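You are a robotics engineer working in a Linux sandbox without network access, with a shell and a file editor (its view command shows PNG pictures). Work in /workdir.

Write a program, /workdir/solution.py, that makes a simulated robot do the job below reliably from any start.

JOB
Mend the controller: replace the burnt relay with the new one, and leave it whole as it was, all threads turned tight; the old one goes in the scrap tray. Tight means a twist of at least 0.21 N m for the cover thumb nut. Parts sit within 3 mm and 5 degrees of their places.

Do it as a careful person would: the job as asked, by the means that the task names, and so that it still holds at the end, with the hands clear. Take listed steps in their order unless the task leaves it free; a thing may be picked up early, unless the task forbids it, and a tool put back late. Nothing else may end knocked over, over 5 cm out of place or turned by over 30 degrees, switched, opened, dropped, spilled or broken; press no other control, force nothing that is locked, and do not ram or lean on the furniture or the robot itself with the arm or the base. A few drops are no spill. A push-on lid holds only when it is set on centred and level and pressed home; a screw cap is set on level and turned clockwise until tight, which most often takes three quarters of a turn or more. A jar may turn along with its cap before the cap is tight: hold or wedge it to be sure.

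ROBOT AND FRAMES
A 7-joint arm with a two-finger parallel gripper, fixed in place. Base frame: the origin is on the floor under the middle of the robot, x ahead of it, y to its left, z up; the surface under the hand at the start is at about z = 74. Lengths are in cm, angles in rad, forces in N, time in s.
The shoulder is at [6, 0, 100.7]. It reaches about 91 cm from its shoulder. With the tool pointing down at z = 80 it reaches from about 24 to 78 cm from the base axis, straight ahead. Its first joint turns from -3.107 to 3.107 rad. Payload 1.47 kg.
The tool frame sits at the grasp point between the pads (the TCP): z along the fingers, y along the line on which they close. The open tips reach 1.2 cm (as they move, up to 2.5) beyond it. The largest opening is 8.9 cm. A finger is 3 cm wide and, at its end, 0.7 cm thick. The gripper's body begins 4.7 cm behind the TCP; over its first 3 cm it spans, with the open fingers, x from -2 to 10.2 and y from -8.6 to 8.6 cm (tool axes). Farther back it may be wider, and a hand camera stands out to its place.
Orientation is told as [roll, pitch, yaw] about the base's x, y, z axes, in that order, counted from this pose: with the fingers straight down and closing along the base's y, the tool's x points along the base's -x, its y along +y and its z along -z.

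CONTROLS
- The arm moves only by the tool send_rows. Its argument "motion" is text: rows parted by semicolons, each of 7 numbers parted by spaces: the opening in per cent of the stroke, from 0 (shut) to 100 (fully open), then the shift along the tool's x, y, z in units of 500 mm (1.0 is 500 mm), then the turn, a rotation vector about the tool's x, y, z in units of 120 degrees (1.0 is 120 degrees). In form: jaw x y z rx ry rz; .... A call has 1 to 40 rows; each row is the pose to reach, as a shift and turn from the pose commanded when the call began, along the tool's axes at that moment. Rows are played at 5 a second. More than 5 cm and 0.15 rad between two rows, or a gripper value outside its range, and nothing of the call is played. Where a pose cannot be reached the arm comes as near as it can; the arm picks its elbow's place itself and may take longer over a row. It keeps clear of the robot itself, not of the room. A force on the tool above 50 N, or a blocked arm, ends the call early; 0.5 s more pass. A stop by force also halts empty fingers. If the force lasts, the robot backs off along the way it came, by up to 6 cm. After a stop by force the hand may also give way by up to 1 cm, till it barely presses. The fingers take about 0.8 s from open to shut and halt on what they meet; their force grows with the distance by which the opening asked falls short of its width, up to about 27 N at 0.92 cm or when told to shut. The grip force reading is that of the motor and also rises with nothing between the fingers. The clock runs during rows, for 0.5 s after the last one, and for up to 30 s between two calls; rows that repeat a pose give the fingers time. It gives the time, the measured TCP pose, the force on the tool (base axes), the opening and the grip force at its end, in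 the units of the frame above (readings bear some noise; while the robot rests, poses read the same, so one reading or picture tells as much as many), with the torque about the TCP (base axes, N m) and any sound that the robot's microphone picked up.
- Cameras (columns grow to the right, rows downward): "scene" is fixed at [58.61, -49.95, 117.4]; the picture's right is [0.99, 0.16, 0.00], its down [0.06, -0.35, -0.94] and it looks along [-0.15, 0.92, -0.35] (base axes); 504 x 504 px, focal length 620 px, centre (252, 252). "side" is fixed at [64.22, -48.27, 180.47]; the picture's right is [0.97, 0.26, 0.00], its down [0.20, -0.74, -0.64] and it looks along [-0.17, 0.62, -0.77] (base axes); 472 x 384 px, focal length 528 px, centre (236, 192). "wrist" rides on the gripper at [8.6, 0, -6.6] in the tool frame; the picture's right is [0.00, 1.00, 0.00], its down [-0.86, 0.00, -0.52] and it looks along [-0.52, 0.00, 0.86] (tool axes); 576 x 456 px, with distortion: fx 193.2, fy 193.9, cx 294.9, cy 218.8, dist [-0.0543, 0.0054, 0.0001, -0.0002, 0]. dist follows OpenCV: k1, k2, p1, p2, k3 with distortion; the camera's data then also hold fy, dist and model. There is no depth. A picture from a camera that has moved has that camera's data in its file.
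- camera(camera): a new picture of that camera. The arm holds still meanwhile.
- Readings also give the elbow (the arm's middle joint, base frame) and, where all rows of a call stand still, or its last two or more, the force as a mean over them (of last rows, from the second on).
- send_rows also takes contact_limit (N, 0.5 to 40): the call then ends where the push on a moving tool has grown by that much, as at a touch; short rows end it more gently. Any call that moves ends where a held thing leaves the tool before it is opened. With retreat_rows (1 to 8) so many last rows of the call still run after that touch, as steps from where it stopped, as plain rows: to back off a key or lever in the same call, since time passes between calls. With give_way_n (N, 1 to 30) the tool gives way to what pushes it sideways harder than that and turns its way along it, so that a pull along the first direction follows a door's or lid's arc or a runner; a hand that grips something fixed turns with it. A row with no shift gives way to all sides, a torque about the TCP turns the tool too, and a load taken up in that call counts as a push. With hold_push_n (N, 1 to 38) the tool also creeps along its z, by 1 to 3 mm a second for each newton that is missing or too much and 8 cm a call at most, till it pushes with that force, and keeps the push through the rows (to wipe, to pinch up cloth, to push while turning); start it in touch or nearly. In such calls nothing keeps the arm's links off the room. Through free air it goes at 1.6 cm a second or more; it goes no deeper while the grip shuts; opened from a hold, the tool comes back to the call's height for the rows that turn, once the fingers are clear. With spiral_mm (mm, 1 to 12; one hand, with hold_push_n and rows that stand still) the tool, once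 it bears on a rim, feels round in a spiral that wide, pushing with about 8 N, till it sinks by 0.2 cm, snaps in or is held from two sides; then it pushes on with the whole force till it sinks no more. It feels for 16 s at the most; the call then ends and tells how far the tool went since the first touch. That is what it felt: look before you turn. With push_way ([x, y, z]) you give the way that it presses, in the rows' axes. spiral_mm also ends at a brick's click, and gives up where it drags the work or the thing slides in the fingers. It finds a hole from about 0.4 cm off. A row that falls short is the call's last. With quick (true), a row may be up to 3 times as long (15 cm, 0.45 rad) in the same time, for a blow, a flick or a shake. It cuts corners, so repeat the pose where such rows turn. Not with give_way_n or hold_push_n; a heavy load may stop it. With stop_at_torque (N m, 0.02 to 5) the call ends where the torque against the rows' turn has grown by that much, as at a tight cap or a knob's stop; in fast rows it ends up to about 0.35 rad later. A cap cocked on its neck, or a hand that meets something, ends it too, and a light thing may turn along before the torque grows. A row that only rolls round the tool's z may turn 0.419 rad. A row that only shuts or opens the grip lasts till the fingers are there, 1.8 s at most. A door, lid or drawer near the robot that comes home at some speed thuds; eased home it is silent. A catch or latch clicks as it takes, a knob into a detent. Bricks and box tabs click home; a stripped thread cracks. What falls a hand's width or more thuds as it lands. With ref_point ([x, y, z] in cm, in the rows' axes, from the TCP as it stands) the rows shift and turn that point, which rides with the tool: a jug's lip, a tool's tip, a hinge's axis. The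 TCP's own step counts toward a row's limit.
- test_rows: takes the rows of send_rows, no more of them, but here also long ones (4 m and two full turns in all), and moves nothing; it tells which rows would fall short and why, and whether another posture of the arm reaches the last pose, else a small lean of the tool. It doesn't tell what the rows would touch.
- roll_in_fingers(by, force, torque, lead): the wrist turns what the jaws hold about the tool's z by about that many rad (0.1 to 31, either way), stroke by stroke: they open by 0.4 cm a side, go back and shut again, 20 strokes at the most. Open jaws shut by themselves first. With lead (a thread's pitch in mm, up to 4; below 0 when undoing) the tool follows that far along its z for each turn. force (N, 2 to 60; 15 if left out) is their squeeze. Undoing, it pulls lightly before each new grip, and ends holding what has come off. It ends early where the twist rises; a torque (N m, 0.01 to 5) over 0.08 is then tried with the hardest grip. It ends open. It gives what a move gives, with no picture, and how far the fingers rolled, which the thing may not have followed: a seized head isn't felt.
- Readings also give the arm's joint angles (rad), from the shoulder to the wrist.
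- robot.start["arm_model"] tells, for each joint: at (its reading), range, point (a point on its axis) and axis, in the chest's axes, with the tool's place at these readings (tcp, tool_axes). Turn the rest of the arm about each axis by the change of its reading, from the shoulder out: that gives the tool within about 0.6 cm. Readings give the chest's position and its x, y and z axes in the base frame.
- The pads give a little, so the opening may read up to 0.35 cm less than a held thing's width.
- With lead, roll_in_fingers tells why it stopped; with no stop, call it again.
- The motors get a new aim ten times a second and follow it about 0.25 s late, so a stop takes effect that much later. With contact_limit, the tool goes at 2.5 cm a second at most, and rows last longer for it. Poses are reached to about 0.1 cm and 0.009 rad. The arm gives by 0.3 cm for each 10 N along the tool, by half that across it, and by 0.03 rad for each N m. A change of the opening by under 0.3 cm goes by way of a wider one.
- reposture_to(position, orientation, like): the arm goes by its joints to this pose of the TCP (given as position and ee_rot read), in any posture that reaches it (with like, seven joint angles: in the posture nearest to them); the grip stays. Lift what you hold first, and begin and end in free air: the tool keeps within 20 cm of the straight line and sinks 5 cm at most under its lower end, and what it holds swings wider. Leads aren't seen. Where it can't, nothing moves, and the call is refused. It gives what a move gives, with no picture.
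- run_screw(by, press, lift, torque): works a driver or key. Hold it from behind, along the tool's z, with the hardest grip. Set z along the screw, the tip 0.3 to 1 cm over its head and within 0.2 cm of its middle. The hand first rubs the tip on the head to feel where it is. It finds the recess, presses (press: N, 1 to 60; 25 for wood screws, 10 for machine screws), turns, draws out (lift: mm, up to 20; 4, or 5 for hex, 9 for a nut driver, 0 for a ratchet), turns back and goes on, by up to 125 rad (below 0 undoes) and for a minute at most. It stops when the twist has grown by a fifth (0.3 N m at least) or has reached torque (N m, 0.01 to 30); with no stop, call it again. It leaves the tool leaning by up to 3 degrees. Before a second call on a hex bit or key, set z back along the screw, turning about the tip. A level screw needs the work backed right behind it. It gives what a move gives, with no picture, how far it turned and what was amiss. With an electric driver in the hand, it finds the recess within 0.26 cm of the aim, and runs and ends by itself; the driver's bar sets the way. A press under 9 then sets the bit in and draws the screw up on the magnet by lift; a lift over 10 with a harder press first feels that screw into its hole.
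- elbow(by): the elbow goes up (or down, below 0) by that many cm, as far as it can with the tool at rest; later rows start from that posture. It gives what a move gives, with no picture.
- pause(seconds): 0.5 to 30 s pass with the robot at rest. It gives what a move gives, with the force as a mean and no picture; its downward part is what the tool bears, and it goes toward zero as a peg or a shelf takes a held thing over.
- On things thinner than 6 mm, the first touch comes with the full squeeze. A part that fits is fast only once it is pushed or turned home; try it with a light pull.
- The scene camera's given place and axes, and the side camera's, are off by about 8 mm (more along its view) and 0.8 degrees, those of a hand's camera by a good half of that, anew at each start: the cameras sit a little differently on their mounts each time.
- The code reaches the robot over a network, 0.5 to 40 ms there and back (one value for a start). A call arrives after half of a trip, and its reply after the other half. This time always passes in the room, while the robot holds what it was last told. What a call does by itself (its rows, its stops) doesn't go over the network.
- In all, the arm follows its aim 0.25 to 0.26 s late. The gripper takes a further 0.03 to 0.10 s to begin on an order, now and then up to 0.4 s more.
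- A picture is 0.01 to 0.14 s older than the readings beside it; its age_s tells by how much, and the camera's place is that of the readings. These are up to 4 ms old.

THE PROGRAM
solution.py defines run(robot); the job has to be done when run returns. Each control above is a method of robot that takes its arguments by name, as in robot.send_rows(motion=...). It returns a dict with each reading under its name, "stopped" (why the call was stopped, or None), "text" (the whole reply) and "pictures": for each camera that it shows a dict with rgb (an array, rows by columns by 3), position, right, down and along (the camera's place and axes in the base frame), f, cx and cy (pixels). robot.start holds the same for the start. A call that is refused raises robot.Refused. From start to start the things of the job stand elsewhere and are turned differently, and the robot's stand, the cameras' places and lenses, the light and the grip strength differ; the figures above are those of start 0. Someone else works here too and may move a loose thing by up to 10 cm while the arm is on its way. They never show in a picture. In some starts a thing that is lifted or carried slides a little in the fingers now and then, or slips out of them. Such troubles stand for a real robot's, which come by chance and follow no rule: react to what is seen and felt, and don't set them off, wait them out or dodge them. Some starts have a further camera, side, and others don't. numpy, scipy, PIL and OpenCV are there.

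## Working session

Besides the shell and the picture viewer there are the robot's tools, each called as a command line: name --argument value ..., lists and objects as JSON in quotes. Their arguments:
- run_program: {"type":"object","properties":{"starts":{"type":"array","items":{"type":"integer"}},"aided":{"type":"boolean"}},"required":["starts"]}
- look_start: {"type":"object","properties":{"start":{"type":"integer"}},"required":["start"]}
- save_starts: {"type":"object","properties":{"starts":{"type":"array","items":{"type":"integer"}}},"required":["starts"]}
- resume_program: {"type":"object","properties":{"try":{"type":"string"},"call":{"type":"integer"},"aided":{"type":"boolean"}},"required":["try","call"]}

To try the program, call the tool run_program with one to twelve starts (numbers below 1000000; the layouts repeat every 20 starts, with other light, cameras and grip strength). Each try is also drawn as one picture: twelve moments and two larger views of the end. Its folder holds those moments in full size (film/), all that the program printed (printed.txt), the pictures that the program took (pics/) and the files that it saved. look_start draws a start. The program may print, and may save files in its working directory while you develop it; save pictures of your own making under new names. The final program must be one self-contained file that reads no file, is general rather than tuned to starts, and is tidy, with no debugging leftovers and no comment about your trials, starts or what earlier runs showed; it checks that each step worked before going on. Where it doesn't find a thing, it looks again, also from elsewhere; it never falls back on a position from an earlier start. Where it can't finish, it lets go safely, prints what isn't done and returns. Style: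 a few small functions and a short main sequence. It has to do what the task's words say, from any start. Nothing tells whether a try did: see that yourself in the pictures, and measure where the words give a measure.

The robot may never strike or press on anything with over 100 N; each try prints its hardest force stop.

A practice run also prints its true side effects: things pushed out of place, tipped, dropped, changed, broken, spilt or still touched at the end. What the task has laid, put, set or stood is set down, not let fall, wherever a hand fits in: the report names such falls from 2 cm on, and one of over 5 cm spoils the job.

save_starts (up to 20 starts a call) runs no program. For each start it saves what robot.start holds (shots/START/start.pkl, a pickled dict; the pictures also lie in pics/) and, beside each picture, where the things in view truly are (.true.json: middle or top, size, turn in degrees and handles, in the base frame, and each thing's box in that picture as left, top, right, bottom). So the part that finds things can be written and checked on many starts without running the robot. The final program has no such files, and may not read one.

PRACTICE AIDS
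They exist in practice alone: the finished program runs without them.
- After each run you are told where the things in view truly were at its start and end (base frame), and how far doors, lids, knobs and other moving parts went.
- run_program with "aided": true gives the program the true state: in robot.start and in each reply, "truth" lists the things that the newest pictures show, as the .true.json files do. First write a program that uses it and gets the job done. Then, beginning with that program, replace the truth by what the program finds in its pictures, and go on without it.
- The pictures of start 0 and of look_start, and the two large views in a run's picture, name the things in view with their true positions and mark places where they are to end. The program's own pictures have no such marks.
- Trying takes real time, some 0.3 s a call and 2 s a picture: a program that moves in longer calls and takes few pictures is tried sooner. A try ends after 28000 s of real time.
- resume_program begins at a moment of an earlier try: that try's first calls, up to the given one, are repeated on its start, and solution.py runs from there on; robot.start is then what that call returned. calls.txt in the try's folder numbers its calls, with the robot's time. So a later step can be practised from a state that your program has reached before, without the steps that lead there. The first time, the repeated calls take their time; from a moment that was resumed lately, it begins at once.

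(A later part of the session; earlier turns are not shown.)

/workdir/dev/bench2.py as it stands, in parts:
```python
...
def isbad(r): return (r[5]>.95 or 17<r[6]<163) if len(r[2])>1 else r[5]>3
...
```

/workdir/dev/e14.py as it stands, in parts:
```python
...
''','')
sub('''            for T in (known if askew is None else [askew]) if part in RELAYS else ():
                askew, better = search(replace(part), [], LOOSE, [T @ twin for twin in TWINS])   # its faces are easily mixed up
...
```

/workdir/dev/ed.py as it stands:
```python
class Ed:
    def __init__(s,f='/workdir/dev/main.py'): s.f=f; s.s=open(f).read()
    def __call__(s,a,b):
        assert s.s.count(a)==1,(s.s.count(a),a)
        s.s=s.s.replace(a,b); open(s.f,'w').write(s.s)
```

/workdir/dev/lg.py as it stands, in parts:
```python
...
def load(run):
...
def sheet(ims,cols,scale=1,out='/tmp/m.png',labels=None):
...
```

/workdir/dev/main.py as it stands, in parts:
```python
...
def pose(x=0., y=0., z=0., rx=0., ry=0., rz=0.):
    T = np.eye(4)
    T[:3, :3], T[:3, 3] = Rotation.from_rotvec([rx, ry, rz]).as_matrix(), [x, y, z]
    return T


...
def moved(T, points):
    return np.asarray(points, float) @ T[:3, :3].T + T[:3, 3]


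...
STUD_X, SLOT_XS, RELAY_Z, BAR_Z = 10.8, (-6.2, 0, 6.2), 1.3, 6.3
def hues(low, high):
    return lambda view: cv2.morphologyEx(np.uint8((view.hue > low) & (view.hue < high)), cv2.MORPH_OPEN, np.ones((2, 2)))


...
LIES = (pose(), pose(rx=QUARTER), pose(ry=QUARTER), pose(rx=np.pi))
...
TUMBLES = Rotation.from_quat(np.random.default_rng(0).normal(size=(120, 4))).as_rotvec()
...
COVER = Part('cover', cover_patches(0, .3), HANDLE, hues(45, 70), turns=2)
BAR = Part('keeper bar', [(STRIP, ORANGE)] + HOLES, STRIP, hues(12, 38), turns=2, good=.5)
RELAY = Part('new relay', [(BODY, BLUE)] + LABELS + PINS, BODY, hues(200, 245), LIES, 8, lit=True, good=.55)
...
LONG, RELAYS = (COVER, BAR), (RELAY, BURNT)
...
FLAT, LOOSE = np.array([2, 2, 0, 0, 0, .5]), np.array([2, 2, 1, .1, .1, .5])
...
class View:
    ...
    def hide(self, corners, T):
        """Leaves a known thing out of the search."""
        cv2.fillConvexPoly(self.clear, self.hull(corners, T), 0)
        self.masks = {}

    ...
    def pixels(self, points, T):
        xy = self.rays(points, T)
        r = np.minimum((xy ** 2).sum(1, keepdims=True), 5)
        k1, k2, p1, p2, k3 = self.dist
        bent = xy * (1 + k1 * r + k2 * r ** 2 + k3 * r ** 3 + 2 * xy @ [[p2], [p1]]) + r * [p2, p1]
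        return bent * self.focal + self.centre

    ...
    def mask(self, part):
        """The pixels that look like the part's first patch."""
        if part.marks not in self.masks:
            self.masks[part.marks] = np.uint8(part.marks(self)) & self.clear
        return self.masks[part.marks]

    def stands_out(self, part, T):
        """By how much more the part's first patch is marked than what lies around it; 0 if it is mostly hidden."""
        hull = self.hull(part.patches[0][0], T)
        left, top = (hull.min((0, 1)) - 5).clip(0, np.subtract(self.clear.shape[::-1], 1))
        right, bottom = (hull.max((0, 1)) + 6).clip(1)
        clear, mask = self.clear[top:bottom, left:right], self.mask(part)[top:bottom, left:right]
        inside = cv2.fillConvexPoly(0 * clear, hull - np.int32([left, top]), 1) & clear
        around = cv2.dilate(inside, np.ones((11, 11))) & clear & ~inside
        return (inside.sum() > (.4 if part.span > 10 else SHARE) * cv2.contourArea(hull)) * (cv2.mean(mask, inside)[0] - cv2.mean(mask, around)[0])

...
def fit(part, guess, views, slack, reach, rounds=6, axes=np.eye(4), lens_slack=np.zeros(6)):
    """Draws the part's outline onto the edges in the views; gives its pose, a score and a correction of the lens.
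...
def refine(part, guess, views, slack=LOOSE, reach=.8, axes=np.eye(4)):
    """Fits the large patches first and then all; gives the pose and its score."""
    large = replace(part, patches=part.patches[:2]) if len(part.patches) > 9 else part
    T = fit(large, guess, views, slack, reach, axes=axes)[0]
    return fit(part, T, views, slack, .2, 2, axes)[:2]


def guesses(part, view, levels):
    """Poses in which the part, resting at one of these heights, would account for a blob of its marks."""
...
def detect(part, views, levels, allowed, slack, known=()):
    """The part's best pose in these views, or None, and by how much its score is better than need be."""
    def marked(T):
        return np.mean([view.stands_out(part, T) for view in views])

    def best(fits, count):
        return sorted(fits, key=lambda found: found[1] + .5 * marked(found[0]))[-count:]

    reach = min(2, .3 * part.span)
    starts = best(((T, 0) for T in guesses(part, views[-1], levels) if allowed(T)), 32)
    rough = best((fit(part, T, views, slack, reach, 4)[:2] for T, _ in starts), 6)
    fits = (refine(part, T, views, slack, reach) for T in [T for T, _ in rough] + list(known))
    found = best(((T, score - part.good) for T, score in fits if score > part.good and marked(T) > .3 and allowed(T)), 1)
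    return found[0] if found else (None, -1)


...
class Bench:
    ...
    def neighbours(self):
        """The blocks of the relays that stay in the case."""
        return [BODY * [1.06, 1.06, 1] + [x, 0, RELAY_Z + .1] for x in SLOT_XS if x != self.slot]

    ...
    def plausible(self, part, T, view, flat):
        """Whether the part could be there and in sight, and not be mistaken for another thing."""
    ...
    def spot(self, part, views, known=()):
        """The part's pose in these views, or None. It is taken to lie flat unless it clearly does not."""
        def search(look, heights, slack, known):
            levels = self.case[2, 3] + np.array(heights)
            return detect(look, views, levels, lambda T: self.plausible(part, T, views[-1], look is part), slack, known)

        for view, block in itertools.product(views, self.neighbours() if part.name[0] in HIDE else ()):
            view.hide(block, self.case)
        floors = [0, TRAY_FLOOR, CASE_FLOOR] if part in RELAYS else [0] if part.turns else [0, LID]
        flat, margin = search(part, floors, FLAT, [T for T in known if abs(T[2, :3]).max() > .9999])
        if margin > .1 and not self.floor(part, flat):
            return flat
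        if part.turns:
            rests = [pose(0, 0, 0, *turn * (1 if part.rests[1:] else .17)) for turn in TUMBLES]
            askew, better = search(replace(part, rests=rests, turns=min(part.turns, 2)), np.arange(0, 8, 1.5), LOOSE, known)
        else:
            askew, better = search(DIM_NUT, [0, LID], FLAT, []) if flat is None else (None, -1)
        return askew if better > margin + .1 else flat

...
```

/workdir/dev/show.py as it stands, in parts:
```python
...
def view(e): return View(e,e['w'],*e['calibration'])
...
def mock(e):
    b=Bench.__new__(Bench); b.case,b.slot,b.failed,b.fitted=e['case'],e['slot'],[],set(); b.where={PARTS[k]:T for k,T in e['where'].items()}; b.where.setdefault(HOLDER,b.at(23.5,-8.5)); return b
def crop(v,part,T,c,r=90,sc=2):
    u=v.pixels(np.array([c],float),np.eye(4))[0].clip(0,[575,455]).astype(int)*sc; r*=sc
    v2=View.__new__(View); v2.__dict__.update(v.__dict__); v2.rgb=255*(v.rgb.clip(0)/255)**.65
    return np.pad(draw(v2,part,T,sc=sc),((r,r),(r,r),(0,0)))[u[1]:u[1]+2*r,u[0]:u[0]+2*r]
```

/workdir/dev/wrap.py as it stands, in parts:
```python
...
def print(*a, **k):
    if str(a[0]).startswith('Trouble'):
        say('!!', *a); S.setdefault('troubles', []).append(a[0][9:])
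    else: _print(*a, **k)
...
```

```bash
cd /workdir/dev; export OMP_NUM_THREADS=1; time HIDE=n SHARE=.55 python bench2.py n b
```

```text
1 views: 31 cases; bad 6 none 5 mean t 2.4
2 views: 50 cases; bad 12 none 6 mean t 4.2
real	2m26.430s
user	4m42.564s
sys	0m1.263s
```

```bash
cd /workdir/dev; export OMP_NUM_THREADS=1; cat > bshow2.py <<'E'
from bench2 import *
C,R=pickle.load(open(f'/tmp/res_{sys.argv[1]}.pkl','rb')); ims=[]; lab=[]
for c,r in sorted(zip(C,R),key=lambda x:-len(x[1][2])):
    if isbad(r):
        print(r[0],r[2],r[3].round(1),r[4],'err %.1f %d'%r[5:7])
        for e in c[4]: ims.append(crop(view(e),PARTS[c[1]],r[8],c[3]['centre'],52,2)); lab.append(f'{c[0][1:3]}_{c[0][9:]} {c[2][-1]}')
sheet(ims[:40],8,1,labels=lab[:40])
E
python bshow2.py b
```

```text
023_start61 [62, 63] [ 3.8 -4.6  3.3] 109 err 9.0 99
023_start61 [66, 67] [ 3.8 -4.6  3.3] 109 err 2.1 81
023_start61 [77, 78] [ 3.6 -3.5  3.9] 142 err 0.3 105
023_start61 [82, 83] [ 3.6 -3.5  3.9] 142 err 1.0 87
023_start63 [58, 59] [-10.1  -4.7   3.3] 100 err 9.0 99
023_start67 [43, 44] [ 3.3 -4.3  3.3] 61 err 0.6 46
023_start67 [59, 60] [ 7.2 -4.   3.4] 91 err 1.1 40
023_start68 [43, 44] [ 3.3 -3.6  3.3] 70 err 9.0 99
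023_start68 [45, 46] [ 3.3 -3.9  3.5] 67 err 9.0 99
023_start68 [48, 49] [ 3.3 -3.9  3.5] 67 err 9.0 99
023_start68 [73, 74] [ 4.3 -4.2  3.3] 90 err 1.0 7
023_start69 [59, 60] [ 6.3 -3.7  3.6] 12 err 9.0 99
017_start1 [54] [0.  0.2 4.3] 65 err 9.0 99
023_start61 [44] [-8.1  5.1  2.3] 90 err 9.0 99
023_start61 [46] [-8.1  5.1  2.3] 90 err 9.0 99
023_start67 [61] [ 7.2 -4.   3.4] 91 err 9.0 99
023_start67 [62] [ 7.2 -4.   3.4] 91 err 9.0 99
023_start78 [68] [-1.4  0.4  4.7] 90 err 3.1 81
```

View /tmp/m.png

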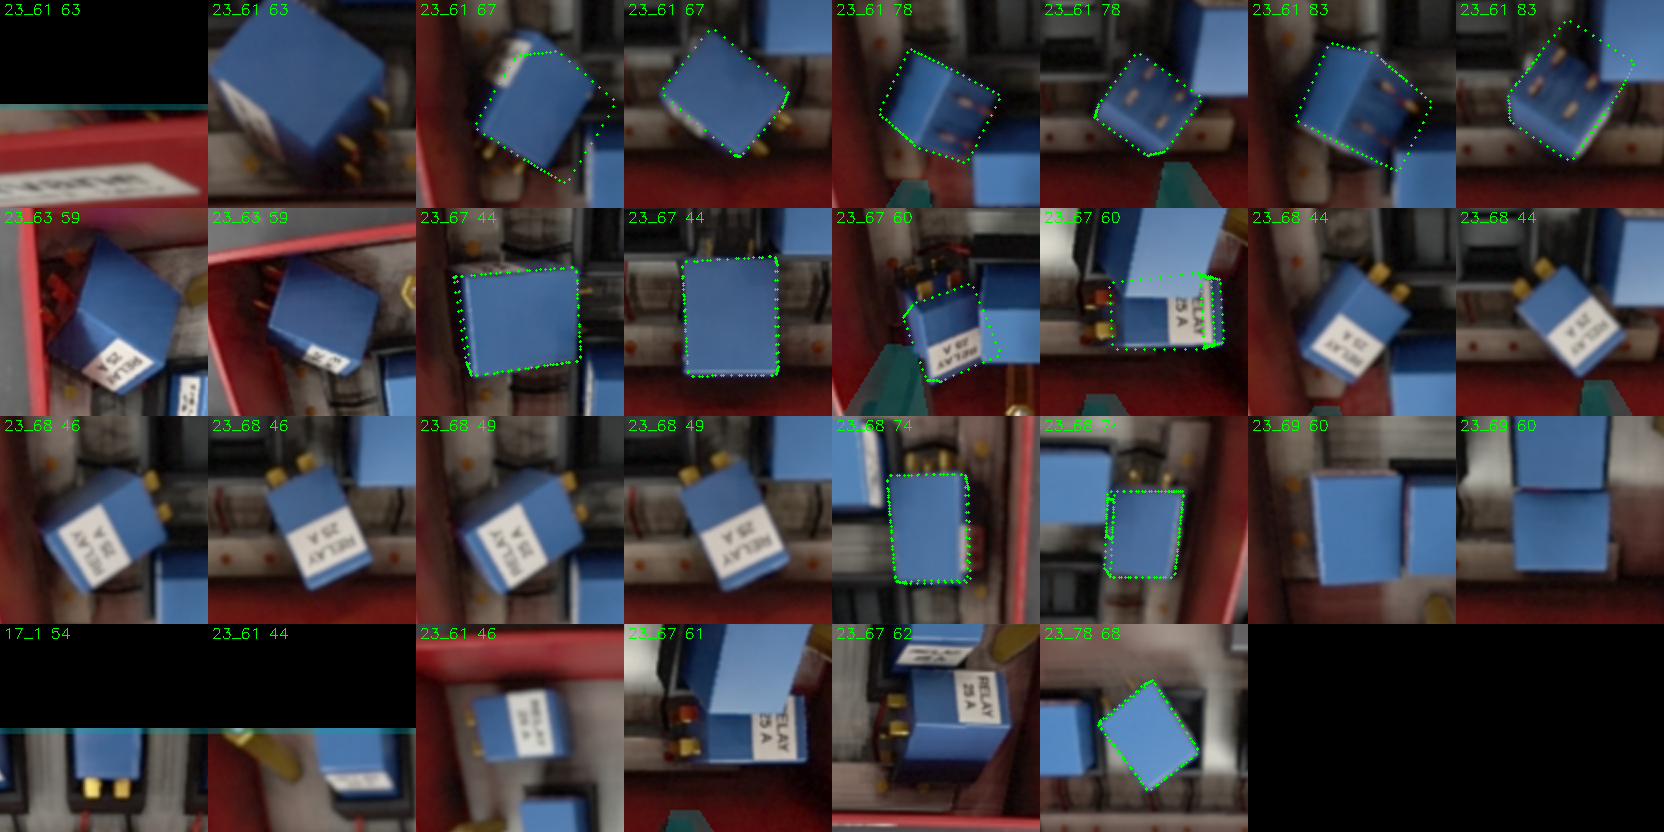

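```bash
cd /workdir/dev; export OMP_NUM_THREADS=1; cat > e.py <<'E'
from ed import Ed
sub=Ed()
sub('''def cover_patches(''','''def blue_with_label(view):
    blue = hues(200, 245)(view) & view.clear
    between = cv2.morphologyEx(blue, cv2.MORPH_CLOSE, cv2.getStructuringElement(cv2.MORPH_ELLIPSE, (KS, KS)))
    return blue | between if 'w' not in HIDE else blue | between & (view.rgb.min(2) > 110)


def cover_patches(''')
sub("BODY, hues(200, 245), LIES, 8, lit=True, good=.55)","BODY, blue_with_label, LIES, 8, lit=True, good=float(os.environ.get('GOOD', .55)))")
sub("HIDE = os","KS = int(os.environ.get('KS', 1)); HIDE = os")
E
python e.py; HIDE=n SHARE=.55 KS=25 python bench2.py n c;  HIDE=n SHARE=.55 KS=25 GOOD=.47 python bench2.py n d; python bshow2.py d
```

```text
1 views: 31 cases; bad 4 none 3 mean t 2.2
2 views: 50 cases; bad 13 none 6 mean t 3.9
1 views: 31 cases; bad 3 none 2 mean t 2.6
2 views: 50 cases; bad 12 none 3 mean t 4.4
021_start41 [56, 57] [ 6.2 -4.9  3.6] 110 err 1.0 45
023_start61 [62, 63] [ 3.8 -4.6  3.3] 109 err 9.0 99
023_start61 [66, 67] [ 3.8 -4.6  3.3] 109 err 1.0 22
023_start61 [68, 69] [ 3.6 -4.4  3.3] 107 err 3.4 34
023_start61 [77, 78] [ 3.6 -3.5  3.9] 142 err 0.3 105
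023_start61 [82, 83] [ 3.6 -3.5  3.9] 142 err 1.0 87
023_start67 [43, 44] [ 3.3 -4.3  3.3] 61 err 0.6 46
023_start67 [59, 60] [ 7.2 -4.   3.4] 91 err 1.2 31
023_start68 [45, 46] [ 3.3 -3.9  3.5] 67 err 9.0 99
023_start68 [48, 49] [ 3.3 -3.9  3.5] 67 err 0.5 35
023_start68 [73, 74] [ 4.3 -4.2  3.3] 90 err 1.0 7
023_start69 [59, 60] [ 6.3 -3.7  3.6] 12 err 9.0 99
017_start1 [54] [0.  0.2 4.3] 65 err 9.0 99
023_start60 [45] [-1.   0.1  4.6] 68 err 3.7 47
023_start61 [44] [-8.1  5.1  2.3] 90 err 9.0 99
```

View /tmp/m.png

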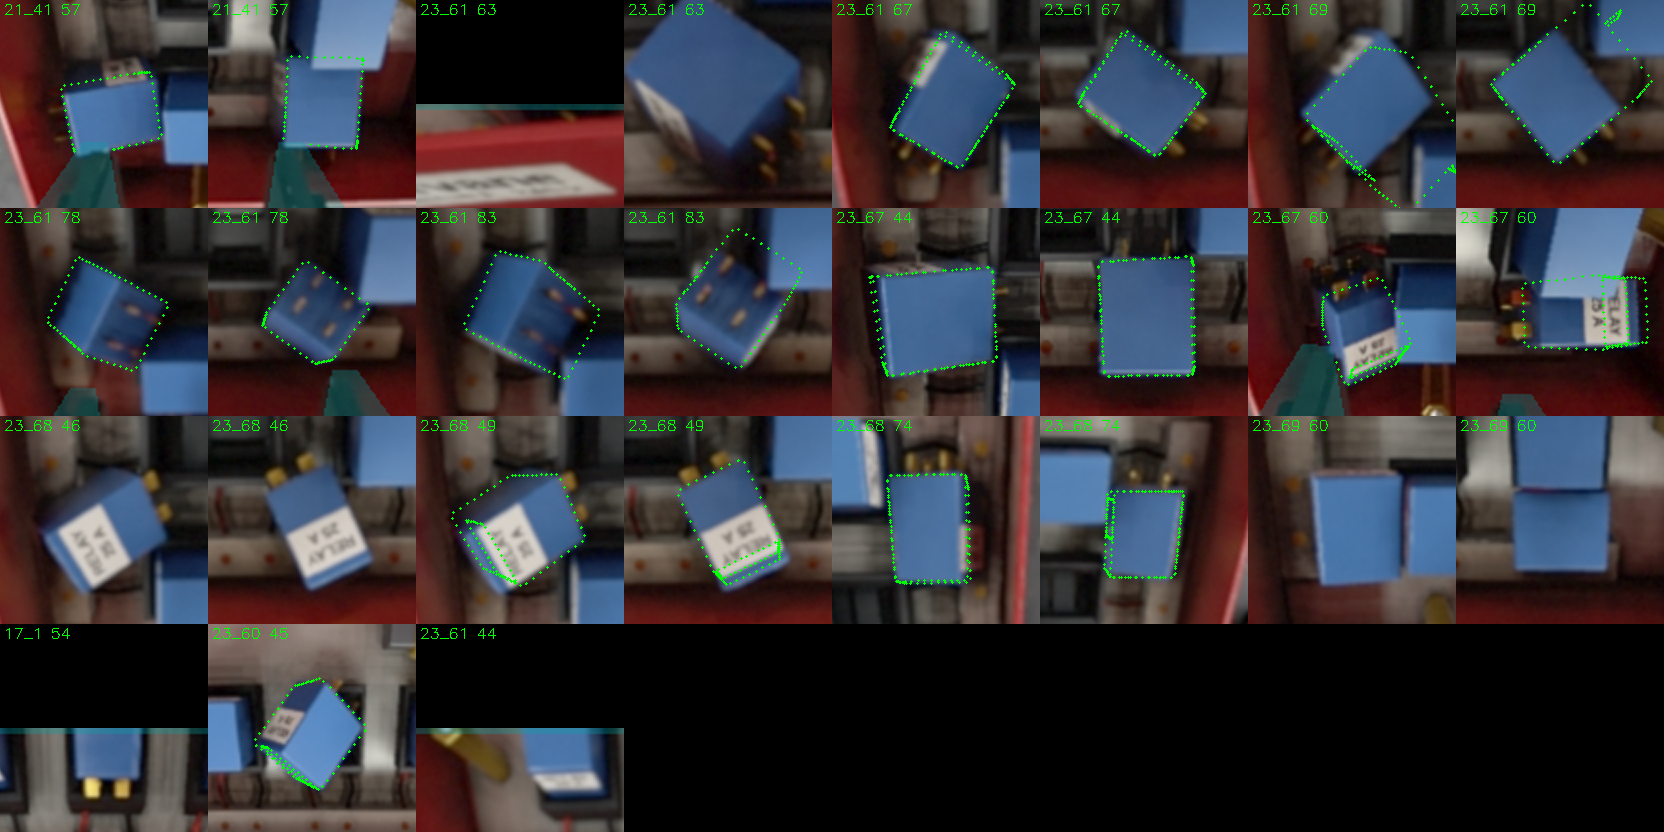

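```bash
cd /workdir/dev; export OMP_NUM_THREADS=1; cat > e.py <<'E'
from ed import Ed
sub=Ed()
sub("if allowed(T)), 32)","if allowed(T)), NS)")
sub("for T, _ in starts), 6)","for T, _ in starts), NR)")
sub("KS = int","NS = int(os.environ.get('NS', 32)); NR = int(os.environ.get('NR', 6)); KS = int")
E
python e.py; HIDE=n SHARE=.55 KS=25 GOOD=.5 NS=110 NR=20 python bench2.py n e; python bshow2.py e
```

```text
1 views: 31 cases; bad 6 none 1 mean t 5.2
2 views: 50 cases; bad 11 none 3 mean t 9.9
017_start16 [60, 61] [-0.4 -0.2  4.5] 60 err 2.3 27
021_start41 [56, 57] [ 6.2 -4.9  3.6] 110 err 1.0 45
023_start61 [62, 63] [ 3.8 -4.6  3.3] 109 err 9.0 99
023_start61 [77, 78] [ 3.6 -3.5  3.9] 142 err 0.2 105
023_start61 [82, 83] [ 3.6 -3.5  3.9] 142 err 0.6 108
023_start67 [43, 44] [ 3.3 -4.3  3.3] 61 err 0.6 46
023_start67 [59, 60] [ 7.2 -4.   3.4] 91 err 1.2 31
023_start68 [45, 46] [ 3.3 -3.9  3.5] 67 err 9.0 99
023_start68 [48, 49] [ 3.3 -3.9  3.5] 67 err 0.3 57
023_start68 [73, 74] [ 4.3 -4.2  3.3] 90 err 1.0 7
023_start69 [59, 60] [ 6.3 -3.7  3.6] 12 err 9.0 99
023_start60 [45] [-1.   0.1  4.6] 68 err 3.7 47
023_start61 [44] [-8.1  5.1  2.3] 90 err 9.0 99
023_start63 [49] [-10.1  -4.7   3.3] 100 err 3.8 79
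023_start66 [65] [2.7 1.6 4.6] 90 err 3.6 81
023_start67 [47] [ 3.3 -4.3  3.3] 61 err 3.6 35
023_start78 [68] [-1.4  0.4  4.7] 90 err 3.1 81
```

```bash
cd /workdir/dev; export OMP_NUM_THREADS=1; cat > a.py <<'E'
from bench2 import *
C,R=pickle.load(open('/tmp/res_e.pkl','rb')); ims=[];lab=[]
def best(c):
    run,name,idx,t,E=c; b=mock(E[-1]); V=[view(x) for x in E]
    for v in V:
        for bl in b.neighbours(): v.hide(bl,b.case)
    out=[]
    for az in np.arange(0,6.28,.4):
        for sp in np.arange(0,3.14,.4):
            T=pose(*t['centre'],rz=az)@pose(ry=np.radians(t['tilt']))@pose(rz=sp)@pose(z=-2.5)
            out.append(refine(RELAY,T,V,LOOSE*[.05,.05,.1,1,1,1],.8))
    T,s=max(out,key=lambda o:o[1]); T2,s2=refine(RELAY,T,V,LOOSE,1.5)
    return T,s,s2,[v.stands_out(RELAY,T) for v in V],b.plausible(RELAY,T,V[-1],False)
sel=[(c,r) for c,r in zip(C,R) if isbad(r) and len(r[2])>1]
for (c,r),(T,s,s2,m,ok) in zip(sel,Pool(2).map(best,[c for c,_ in sel])):
    V=[view(x) for x in c[4]]
    print(c[0],c[2],'true %.2f %.2f'%(s,s2),np.round(m,2),ok,'found',r[8] is not None and round(fit(RELAY,r[8],V,LOOSE*.01,.2,2)[1],2))
    for v in V: ims.append(crop(v,RELAY,T,c[3]['centre'],52,2)); lab.append(f'{c[0][1:3]}_{c[0][9:]} {c[2][-1]}')
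sheet(ims,8,1,labels=lab)
E
HIDE=n SHARE=.55 KS=25 GOOD=.5 python a.py
```

```text
017_start16 [60, 61] true 0.67 0.67 [0.   0.78] True found 0.55
021_start41 [56, 57] true 0.64 0.69 [0.79 0.87] True found 0.61
023_start61 [62, 63] true 0.52 0.53 [0.   0.71] True found False
023_start61 [77, 78] true 0.73 0.77 [0.88 0.81] True found 0.78
023_start61 [82, 83] true 0.70 0.75 [0.82 0.89] True found 0.73
023_start67 [43, 44] true 0.81 0.78 [0.78 0.9 ] True found 0.7
023_start67 [59, 60] true 0.62 0.62 [0.69 0.71] True found 0.47
023_start68 [45, 46] true 0.67 0.68 [0.53 0.39] True found False
023_start68 [48, 49] true 0.77 0.73 [0.53 0.46] True found 0.53
023_start68 [73, 74] true 0.64 0.66 [0.79 0.82] True found 0.62
023_start69 [59, 60] true 0.90 0.90 [0.86 0.76] True found False
```

View /tmp/m.png

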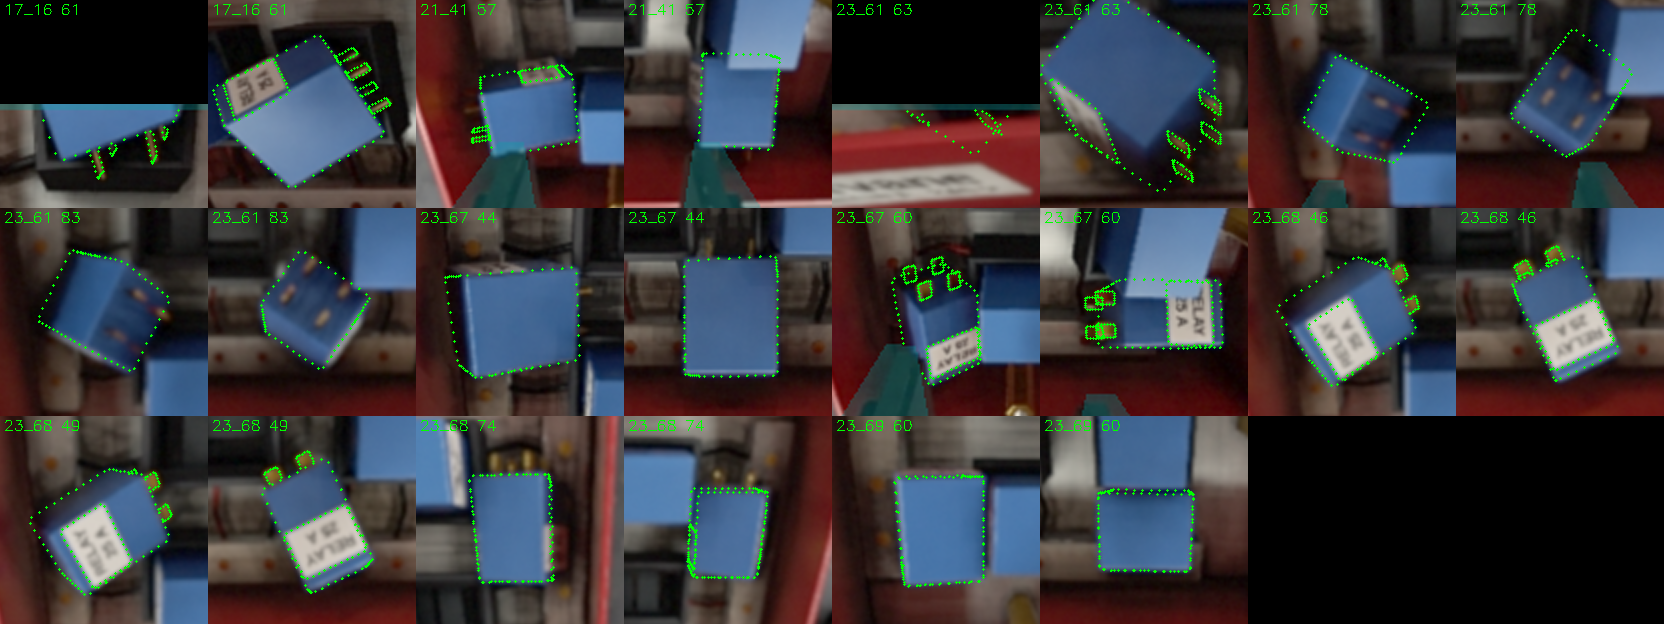

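```bash
cd /workdir/dev; export OMP_NUM_THREADS=1; cat > a.py <<'E'
from bench2 import *
C,R=pickle.load(open('/tmp/res_e.pkl','rb')); ims=[];lab=[]
for c in C:
    if (c[0][9:],c[2][-1]) not in (('69',60),('68',46),('67',44),('67',60)) or len(c[2])<2: continue
    run,name,idx,t,E=c; b=mock(E[-1]); V=[view(x) for x in E]
    for v in V:
        for bl in b.neighbours(): v.hide(bl,b.case)
    P=replace(RELAY,rests=[pose(0,0,0,*x) for x in TUMBLES],turns=2)
    G=[T for T in guesses(P,V[-1],b.case[2,3]+np.arange(0,8,1.5)) if b.plausible(RELAY,T,V[-1],False)]
    m=np.array([np.mean([v.stands_out(P,T) for v in V]) for T in G]); d=np.array([norm(moved(T,[0,0,2.5])-t['centre']) for T in G])
    o=np.argsort(-m); print(run,idx,len(G),'top marked',m[o[:5]].round(2),'dist',d[o[:12]].round(1),'min dist',d.min(initial=9))
    for v in V:
        u=v.pixels(np.array([t['centre']]),np.eye(4))[0].astype(int)
        im=np.dstack([v.mask(RELAY)*255,v.rgb[...,1]*v.clear,v.rgb[...,2]*v.clear]); ims.append(cv2.resize(np.pad(im,((70,70),(70,70),(0,0)))[u[1]:u[1]+140,u[0]:u[0]+140],None,fx=2.5,fy=2.5))
sheet(ims,4,1)
E
HIDE=n SHARE=.55 KS=25 GOOD=.5 python a.py
```

```text
023_start67 [43, 44] 1200 top marked [0.75 0.75 0.74 0.74 0.74] dist [1.  0.9 2.2 0.9 1.1 0.9 0.8 1.  0.9 0.8 0.9 2.3] min dist 0.10967423200095473
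023_start67 [59, 60] 520 top marked [0.69 0.68 0.66 0.66 0.66] dist [1.4 1.4 1.6 1.5 1.3 1.6 1.5 0.9 1.3 0.8 0.9 1.3] min dist 0.761981800478293
023_start68 [45, 46] 2400 top marked [0.48 0.48 0.46 0.43 0.43] dist [1.  0.9 1.  1.3 1.5 1.  1.9 0.8 1.5 1.4 1.9 1.7] min dist 0.5662047506525164
023_start69 [59, 60] 0 top marked [] dist [] min dist 9.0
```

View /tmp/m.png

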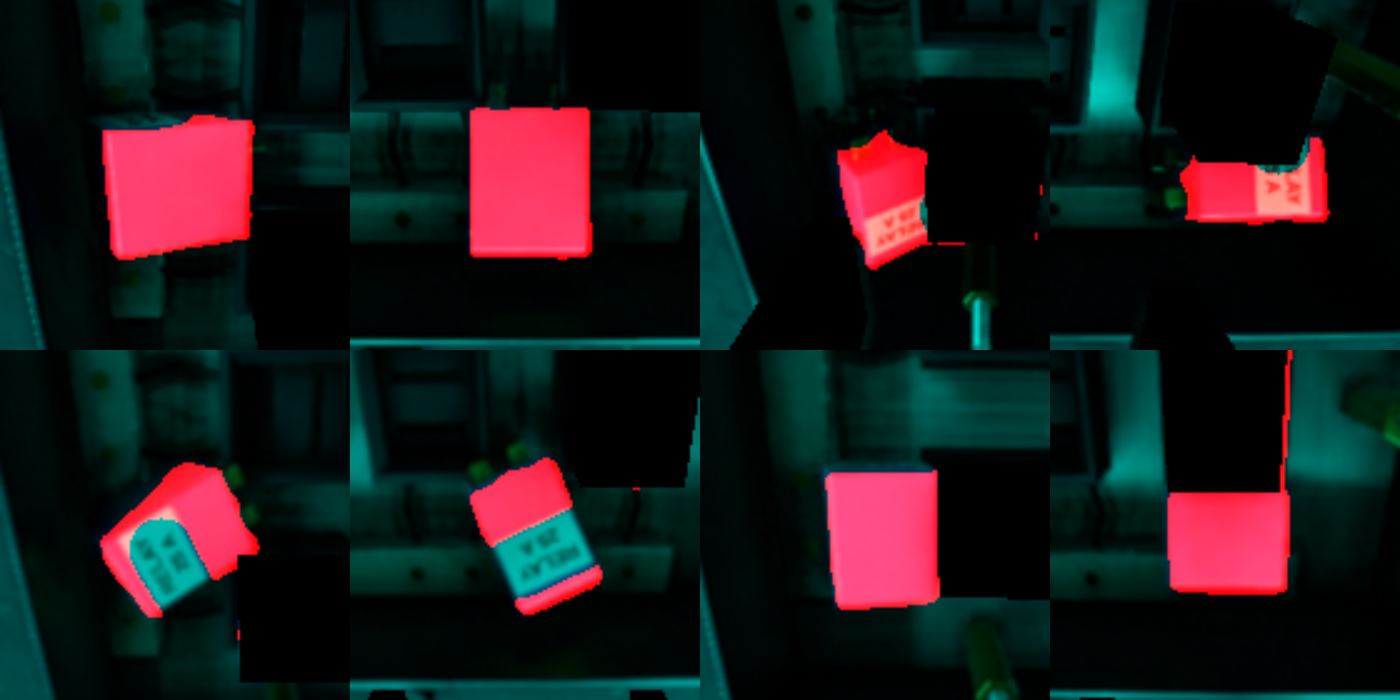

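```bash
cd /workdir/dev; export OMP_NUM_THREADS=1; cat > e.py <<'E'
from ed import Ed
sub=Ed()
sub('''    blue = hues(200, 245)(view) & view.clear
    between = cv2.morphologyEx(blue, cv2.MORPH_CLOSE, cv2.getStructuringElement(cv2.MORPH_ELLIPSE, (KS, KS)))
    return blue | between if 'w' not in HIDE else blue | between & (view.rgb.min(2) > 110)
''','''    blue = cv2.morphologyEx(hues(200, 245)(view) & view.clear, cv2.MORPH_OPEN, np.ones((3, 3)))
    return cv2.morphologyEx(blue, cv2.MORPH_CLOSE, np.ones((KS, KS)))
''')
sub("BODY * [1.06, 1.06, 1] + [x, 0, RELAY_Z + .1]","BODY * [1.1, 1.1, 1] + [x, 0, RELAY_Z + .1]")
sub("fit(part, T, views, slack, reach, 4)[:2]","fit(part, T, views, slack * [1, 1, 1, RS, RS, 1], reach, 4)[:2]")
sub("NS = int","RS = float(os.environ.get('RS', 1)); NS = int")
E
python e.py; HIDE=n SHARE=.55 KS=41 GOOD=.5 python bench2.py n f; HIDE=n SHARE=.55 KS=41 GOOD=.5 RS=4 python bench2.py n g; python bshow2.py f; echo; python bshow2.py g
```

```text
1 views: 31 cases; bad 4 none 3 mean t 2.5
2 views: 50 cases; bad 8 none 1 mean t 4.8
1 views: 31 cases; bad 4 none 3 mean t 2.9
2 views: 50 cases; bad 7 none 1 mean t 5.3
023_start61 [62, 63] [ 3.8 -4.6  3.3] 109 err 9.0 99
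023_start61 [66, 67] [ 3.8 -4.6  3.3] 109 err 2.1 81
023_start61 [70, 71] [ 3.6 -4.4  3.3] 107 err 0.8 39
023_start61 [77, 78] [ 3.6 -3.5  3.9] 142 err 0.3 105
023_start61 [82, 83] [ 3.6 -3.5  3.9] 142 err 0.6 108
023_start67 [43, 44] [ 3.3 -4.3  3.3] 61 err 0.6 46
023_start68 [73, 74] [ 4.3 -4.2  3.3] 90 err 1.0 7
023_start78 [89, 90] [-1.1 -0.2  4.7] 90 err 1.0 8
017_start1 [54] [0.  0.2 4.3] 65 err 9.0 99
023_start61 [44] [-8.1  5.1  2.3] 90 err 9.0 99
023_start67 [62] [ 7.2 -4.   3.4] 91 err 9.0 99
023_start78 [68] [-1.4  0.4  4.7] 90 err 3.4 79

021_start41 [61, 62] [ 6.2 -4.9  3.6] 110 err 0.8 35
023_start61 [62, 63] [ 3.8 -4.6  3.3] 109 err 9.0 99
023_start61 [66, 67] [ 3.8 -4.6  3.3] 109 err 2.1 81
023_start61 [77, 78] [ 3.6 -3.5  3.9] 142 err 0.3 105
023_start61 [82, 83] [ 3.6 -3.5  3.9] 142 err 0.6 108
023_start67 [43, 44] [ 3.3 -4.3  3.3] 61 err 0.6 45
023_start68 [73, 74] [ 4.3 -4.2  3.3] 90 err 1.0 7
017_start1 [54] [0.  0.2 4.3] 65 err 9.0 99
023_start61 [44] [-8.1  5.1  2.3] 90 err 9.0 99
023_start67 [62] [ 7.2 -4.   3.4] 91 err 9.0 99
023_start78 [68] [-1.4  0.4  4.7] 90 err 3.4 79
```

```bash
cd /workdir/dev; export OMP_NUM_THREADS=1; time python bench2.py b h; HIDE=b SHARE=.55 python bench2.py b i;  python bshow2.py h; echo; python bshow2.py i
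```

```text
1 views: 17 cases; bad 2 none 1 mean t 11.4
2 views: 54 cases; bad 17 none 3 mean t 13.0
Still running in the background as job /tmp/bash_jobs.1000/ad7f3911afc0 (pid 9714).
real	7m35.274s
user	14m49.162s
sys	0m1.447s
```

```bash
cat /tmp/bash_jobs.1000/ad7f3911afc0/stdout
```

```text
1 views: 17 cases; bad 2 none 1 mean t 11.4
2 views: 54 cases; bad 17 none 3 mean t 13.0
1 views: 17 cases; bad 2 none 1 mean t 11.3
2 views: 54 cases; bad 16 none 2 mean t 11.4
016_start17 [49, 50] [-2.   4.8  3.6] 151 err 9.0 99
016_start17 [53, 54] [-0.4 -3.8  4.3] 155 err 0.6 139
016_start3 [51, 52] [-3.6  5.   3.6] 118 err 1.1 108
016_start4 [75, 76] [-4.1 -5.5  3.9] 90 err 1.6 66
016_start4 [77, 78] [-4.1 -5.5  3.9] 90 err 0.7 73
021_start29 [28, 29] [10.4  2.6  3.2] 0 err 1.6 43
021_start30 [28, 29] [0.  0.6 4.5] 55 err 0.2 45
021_start30 [30, 31] [0.  0.4 4.5] 62 err 1.0 44
021_start31 [34, 35] [10.5  4.9  2.4] 90 err 1.4 43
021_start33 [52, 53] [-8.9  4.3  2.3] 90 err 0.9 21
021_start41 [33, 34] [-0.3  0.2  4.7] 90 err 1.1 6
021_start41 [35, 36] [-0.3  0.2  4.7] 90 err 1.0 4
021_start42 [35, 36] [10.5  3.2  4.8] 62 err 9.0 99
021_start42 [38, 39] [10.5  3.2  4.8] 62 err 0.4 37
021_start42 [72, 73] [10.7  3.5  5. ] 89 err 9.0 99
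021_start43 [85, 86] [10.1  3.   4.2] 130 err 0.8 106
021_start43 [87, 88] [10.1  3.   4.2] 130 err 1.2 116
016_start11 [31] [-1.6 -0.3  4.7] 90 err 4.6 83
016_start17 [51] [-0.4 -3.8  4.3] 155 err 9.0 99

016_start17 [49, 50] [-2.   4.8  3.6] 151 err 9.0 99
016_start17 [53, 54] [-0.4 -3.8  4.3] 155 err 0.6 139
016_start3 [51, 52] [-3.6  5.   3.6] 118 err 1.4 97
016_start4 [75, 76] [-4.1 -5.5  3.9] 90 err 1.6 66
016_start4 [77, 78] [-4.1 -5.5  3.9] 90 err 0.7 73
021_start29 [28, 29] [10.4  2.6  3.2] 0 err 1.6 43
021_start30 [28, 29] [0.  0.6 4.5] 55 err 0.2 45
021_start30 [30, 31] [0.  0.4 4.5] 62 err 0.5 48
021_start31 [34, 35] [10.5  4.9  2.4] 90 err 1.4 43
021_start33 [52, 53] [-8.9  4.3  2.3] 90 err 0.9 21
021_start41 [33, 34] [-0.3  0.2  4.7] 90 err 1.0 6
021_start42 [35, 36] [10.5  3.2  4.8] 62 err 9.0 99
021_start42 [38, 39] [10.5  3.2  4.8] 62 err 0.2 39
021_start42 [72, 73] [10.7  3.5  5. ] 89 err 1.5 59
021_start43 [85, 86] [10.1  3.   4.2] 130 err 0.6 102
021_start43 [87, 88] [10.1  3.   4.2] 130 err 1.5 130
016_start11 [31] [-1.6 -0.3  4.7] 90 err 4.6 83
016_start17 [51] [-0.4 -3.8  4.3] 155 err 9.0 99
```

```bash
cd /workdir/dev; export OMP_NUM_THREADS=1; cat > e.py <<'E'
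from ed import Ed
import re
s=open('main.py').read()
s=re.sub(r"import os; SHARE.*\n","",s); open('main.py','w').write(s)
sub=Ed()
sub("else SHARE)","else .55)")
sub("np.ones((KS, KS))","np.ones((41, 41))")
sub("good=float(os.environ.get('GOOD', .55)))","good=.5)")
sub("if allowed(T)), NS)","if allowed(T)), 32)")
sub("slack * [1, 1, 1, RS, RS, 1], reach, 4)[:2] for T, _ in starts), NR)","slack, reach, 4)[:2] for T, _ in starts), 6)")
sub("if part.name[0] in HIDE else ()","if part in RELAYS else ()")
E
python e.py; grep -n "os\.\|HIDE\|SHARE" main.py; grep -h "roll_in_fingers" ../runs/02[02]_*/trace.txt | cut -c1-330 | head -8; grep -n "roll_in_fingers" -A3 ../runs/020_start20/calls.txt | cut -c1-600 | head; ls ../runs/020_start20; cat ../runs/020_start20/printed.txt | head -30
```

```text
  682.2     roll_in_fingers {'by': 6, 'lead': 1, 'torque': 0.3} [10.91 -0.08 10.29  0.    0.    2.  ] F [-0.6, -0.6, 0.4] Mz -0.04 w 4.13 q [-0.45  0.26  0.89  2.35] ['fingers rolled: 0.297', 'strokes: 2', 'stopped: the twist at the wrist rose to the torque asked for']
  807.5     roll_in_fingers {'by': 6, 'lead': 1, 'torque': 0.3} [-10.77   0.05  10.35   0.    -0.     2.23] F [-0.5, 0.0, 1.0] Mz -0.02 w 4.17 q [-0.53  0.31  0.9   2.48] ['fingers rolled: 0.192', 'strokes: 2', 'stopped: the twist at the wrist rose to the torque asked for']
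  791.2     roll_in_fingers {'by': 6, 'lead': 1, 'torque': 0.3} [10.77  0.11 10.42  0.   -0.    1.95] F [-1.2, -0.4, -0.6] Mz -0.01 w 4.12 q [-0.23  0.13  0.89  2.4 ] ['fingers rolled: 0.192', 'strokes: 2', 'stopped: the twist at the wrist rose to the torque asked for']
  916.5     roll_in_fingers {'by': 6, 'lead': 1, 'torque': 0.3} [-10.81  -0.04  10.2    0.     0.     2.47] F [-0.2, 0.5, -0.6] Mz -0.02 w 4.13 q [-0.3   0.16  0.87  2.25] ['fingers rolled: 0.035', 'strokes: 2', 'stopped: the twist at the wrist rose to the torque asked for']
 1165.3     roll_in_fingers {'by': 6, 'lead': 1, 'torque': 0.3} [10.77 -0.12 10.3   0.01 -0.    2.1 ] F [-0.9, -0.5, 0.2] Mz 0.02 w 4.16 q [-0.34  0.19  0.86  2.38] ['fingers rolled: 0.192', 'strokes: 2', 'stopped: the twist at the wrist rose to the torque asked for']
 1295.6     roll_in_fingers {'by': 6, 'lead': 1, 'torque': 0.3} [-10.91   0.01  10.38   0.    -0.     2.49] F [0.0, 0.7, 0.1] Mz 0.01 w 4.15 q [-0.4   0.24  0.91  2.35] ['fingers rolled: 0.017', 'strokes: 2', 'stopped: the twist at the wrist rose to the torque asked for']
 1514.8     roll_in_fingers {'by': 6, 'lead': 1, 'torque': 0.3} [10.8  -0.13 10.32 -0.    0.   -0.02] F [0.0, 0.8, 0.3] Mz -0.02 w 4.15 q [ 0.33 -0.22  0.97 -1.51] ['fingers rolled: 0.175', 'strokes: 2', 'stopped: the twist at the wrist rose to the torque asked for']
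 1643.3     roll_in_fingers {'by': 6, 'lead': 1, 'torque': 0.3} [-10.78   0.01  10.21   0.    -0.     0.84] F [0.3, 0.1, 0.2] Mz 0.02 w 4.1 q [ 0.52 -0.38  1.02 -1.93] ['fingers rolled: 0.017', 'strokes: 2', 'stopped: the twist at the wrist rose to the torque asked for']
408:408 682.2 s roll_in_fingers
409-409 683.6 s send_rows
410-410 685.7 s send_rows
411-411 686.8 s send_rows
--
473:473 807.5 s roll_in_fingers
474-474 808.6 s send_rows
475-475 810.8 s send_rows
476-476 811.9 s send_rows
calls.txt
clutter.npy
film
film.png
log.pkl
pics
printed.txt
solution.py
trace.txt
The controller is mended.
sim 814.8 wall 1361 pics 79 {}
```

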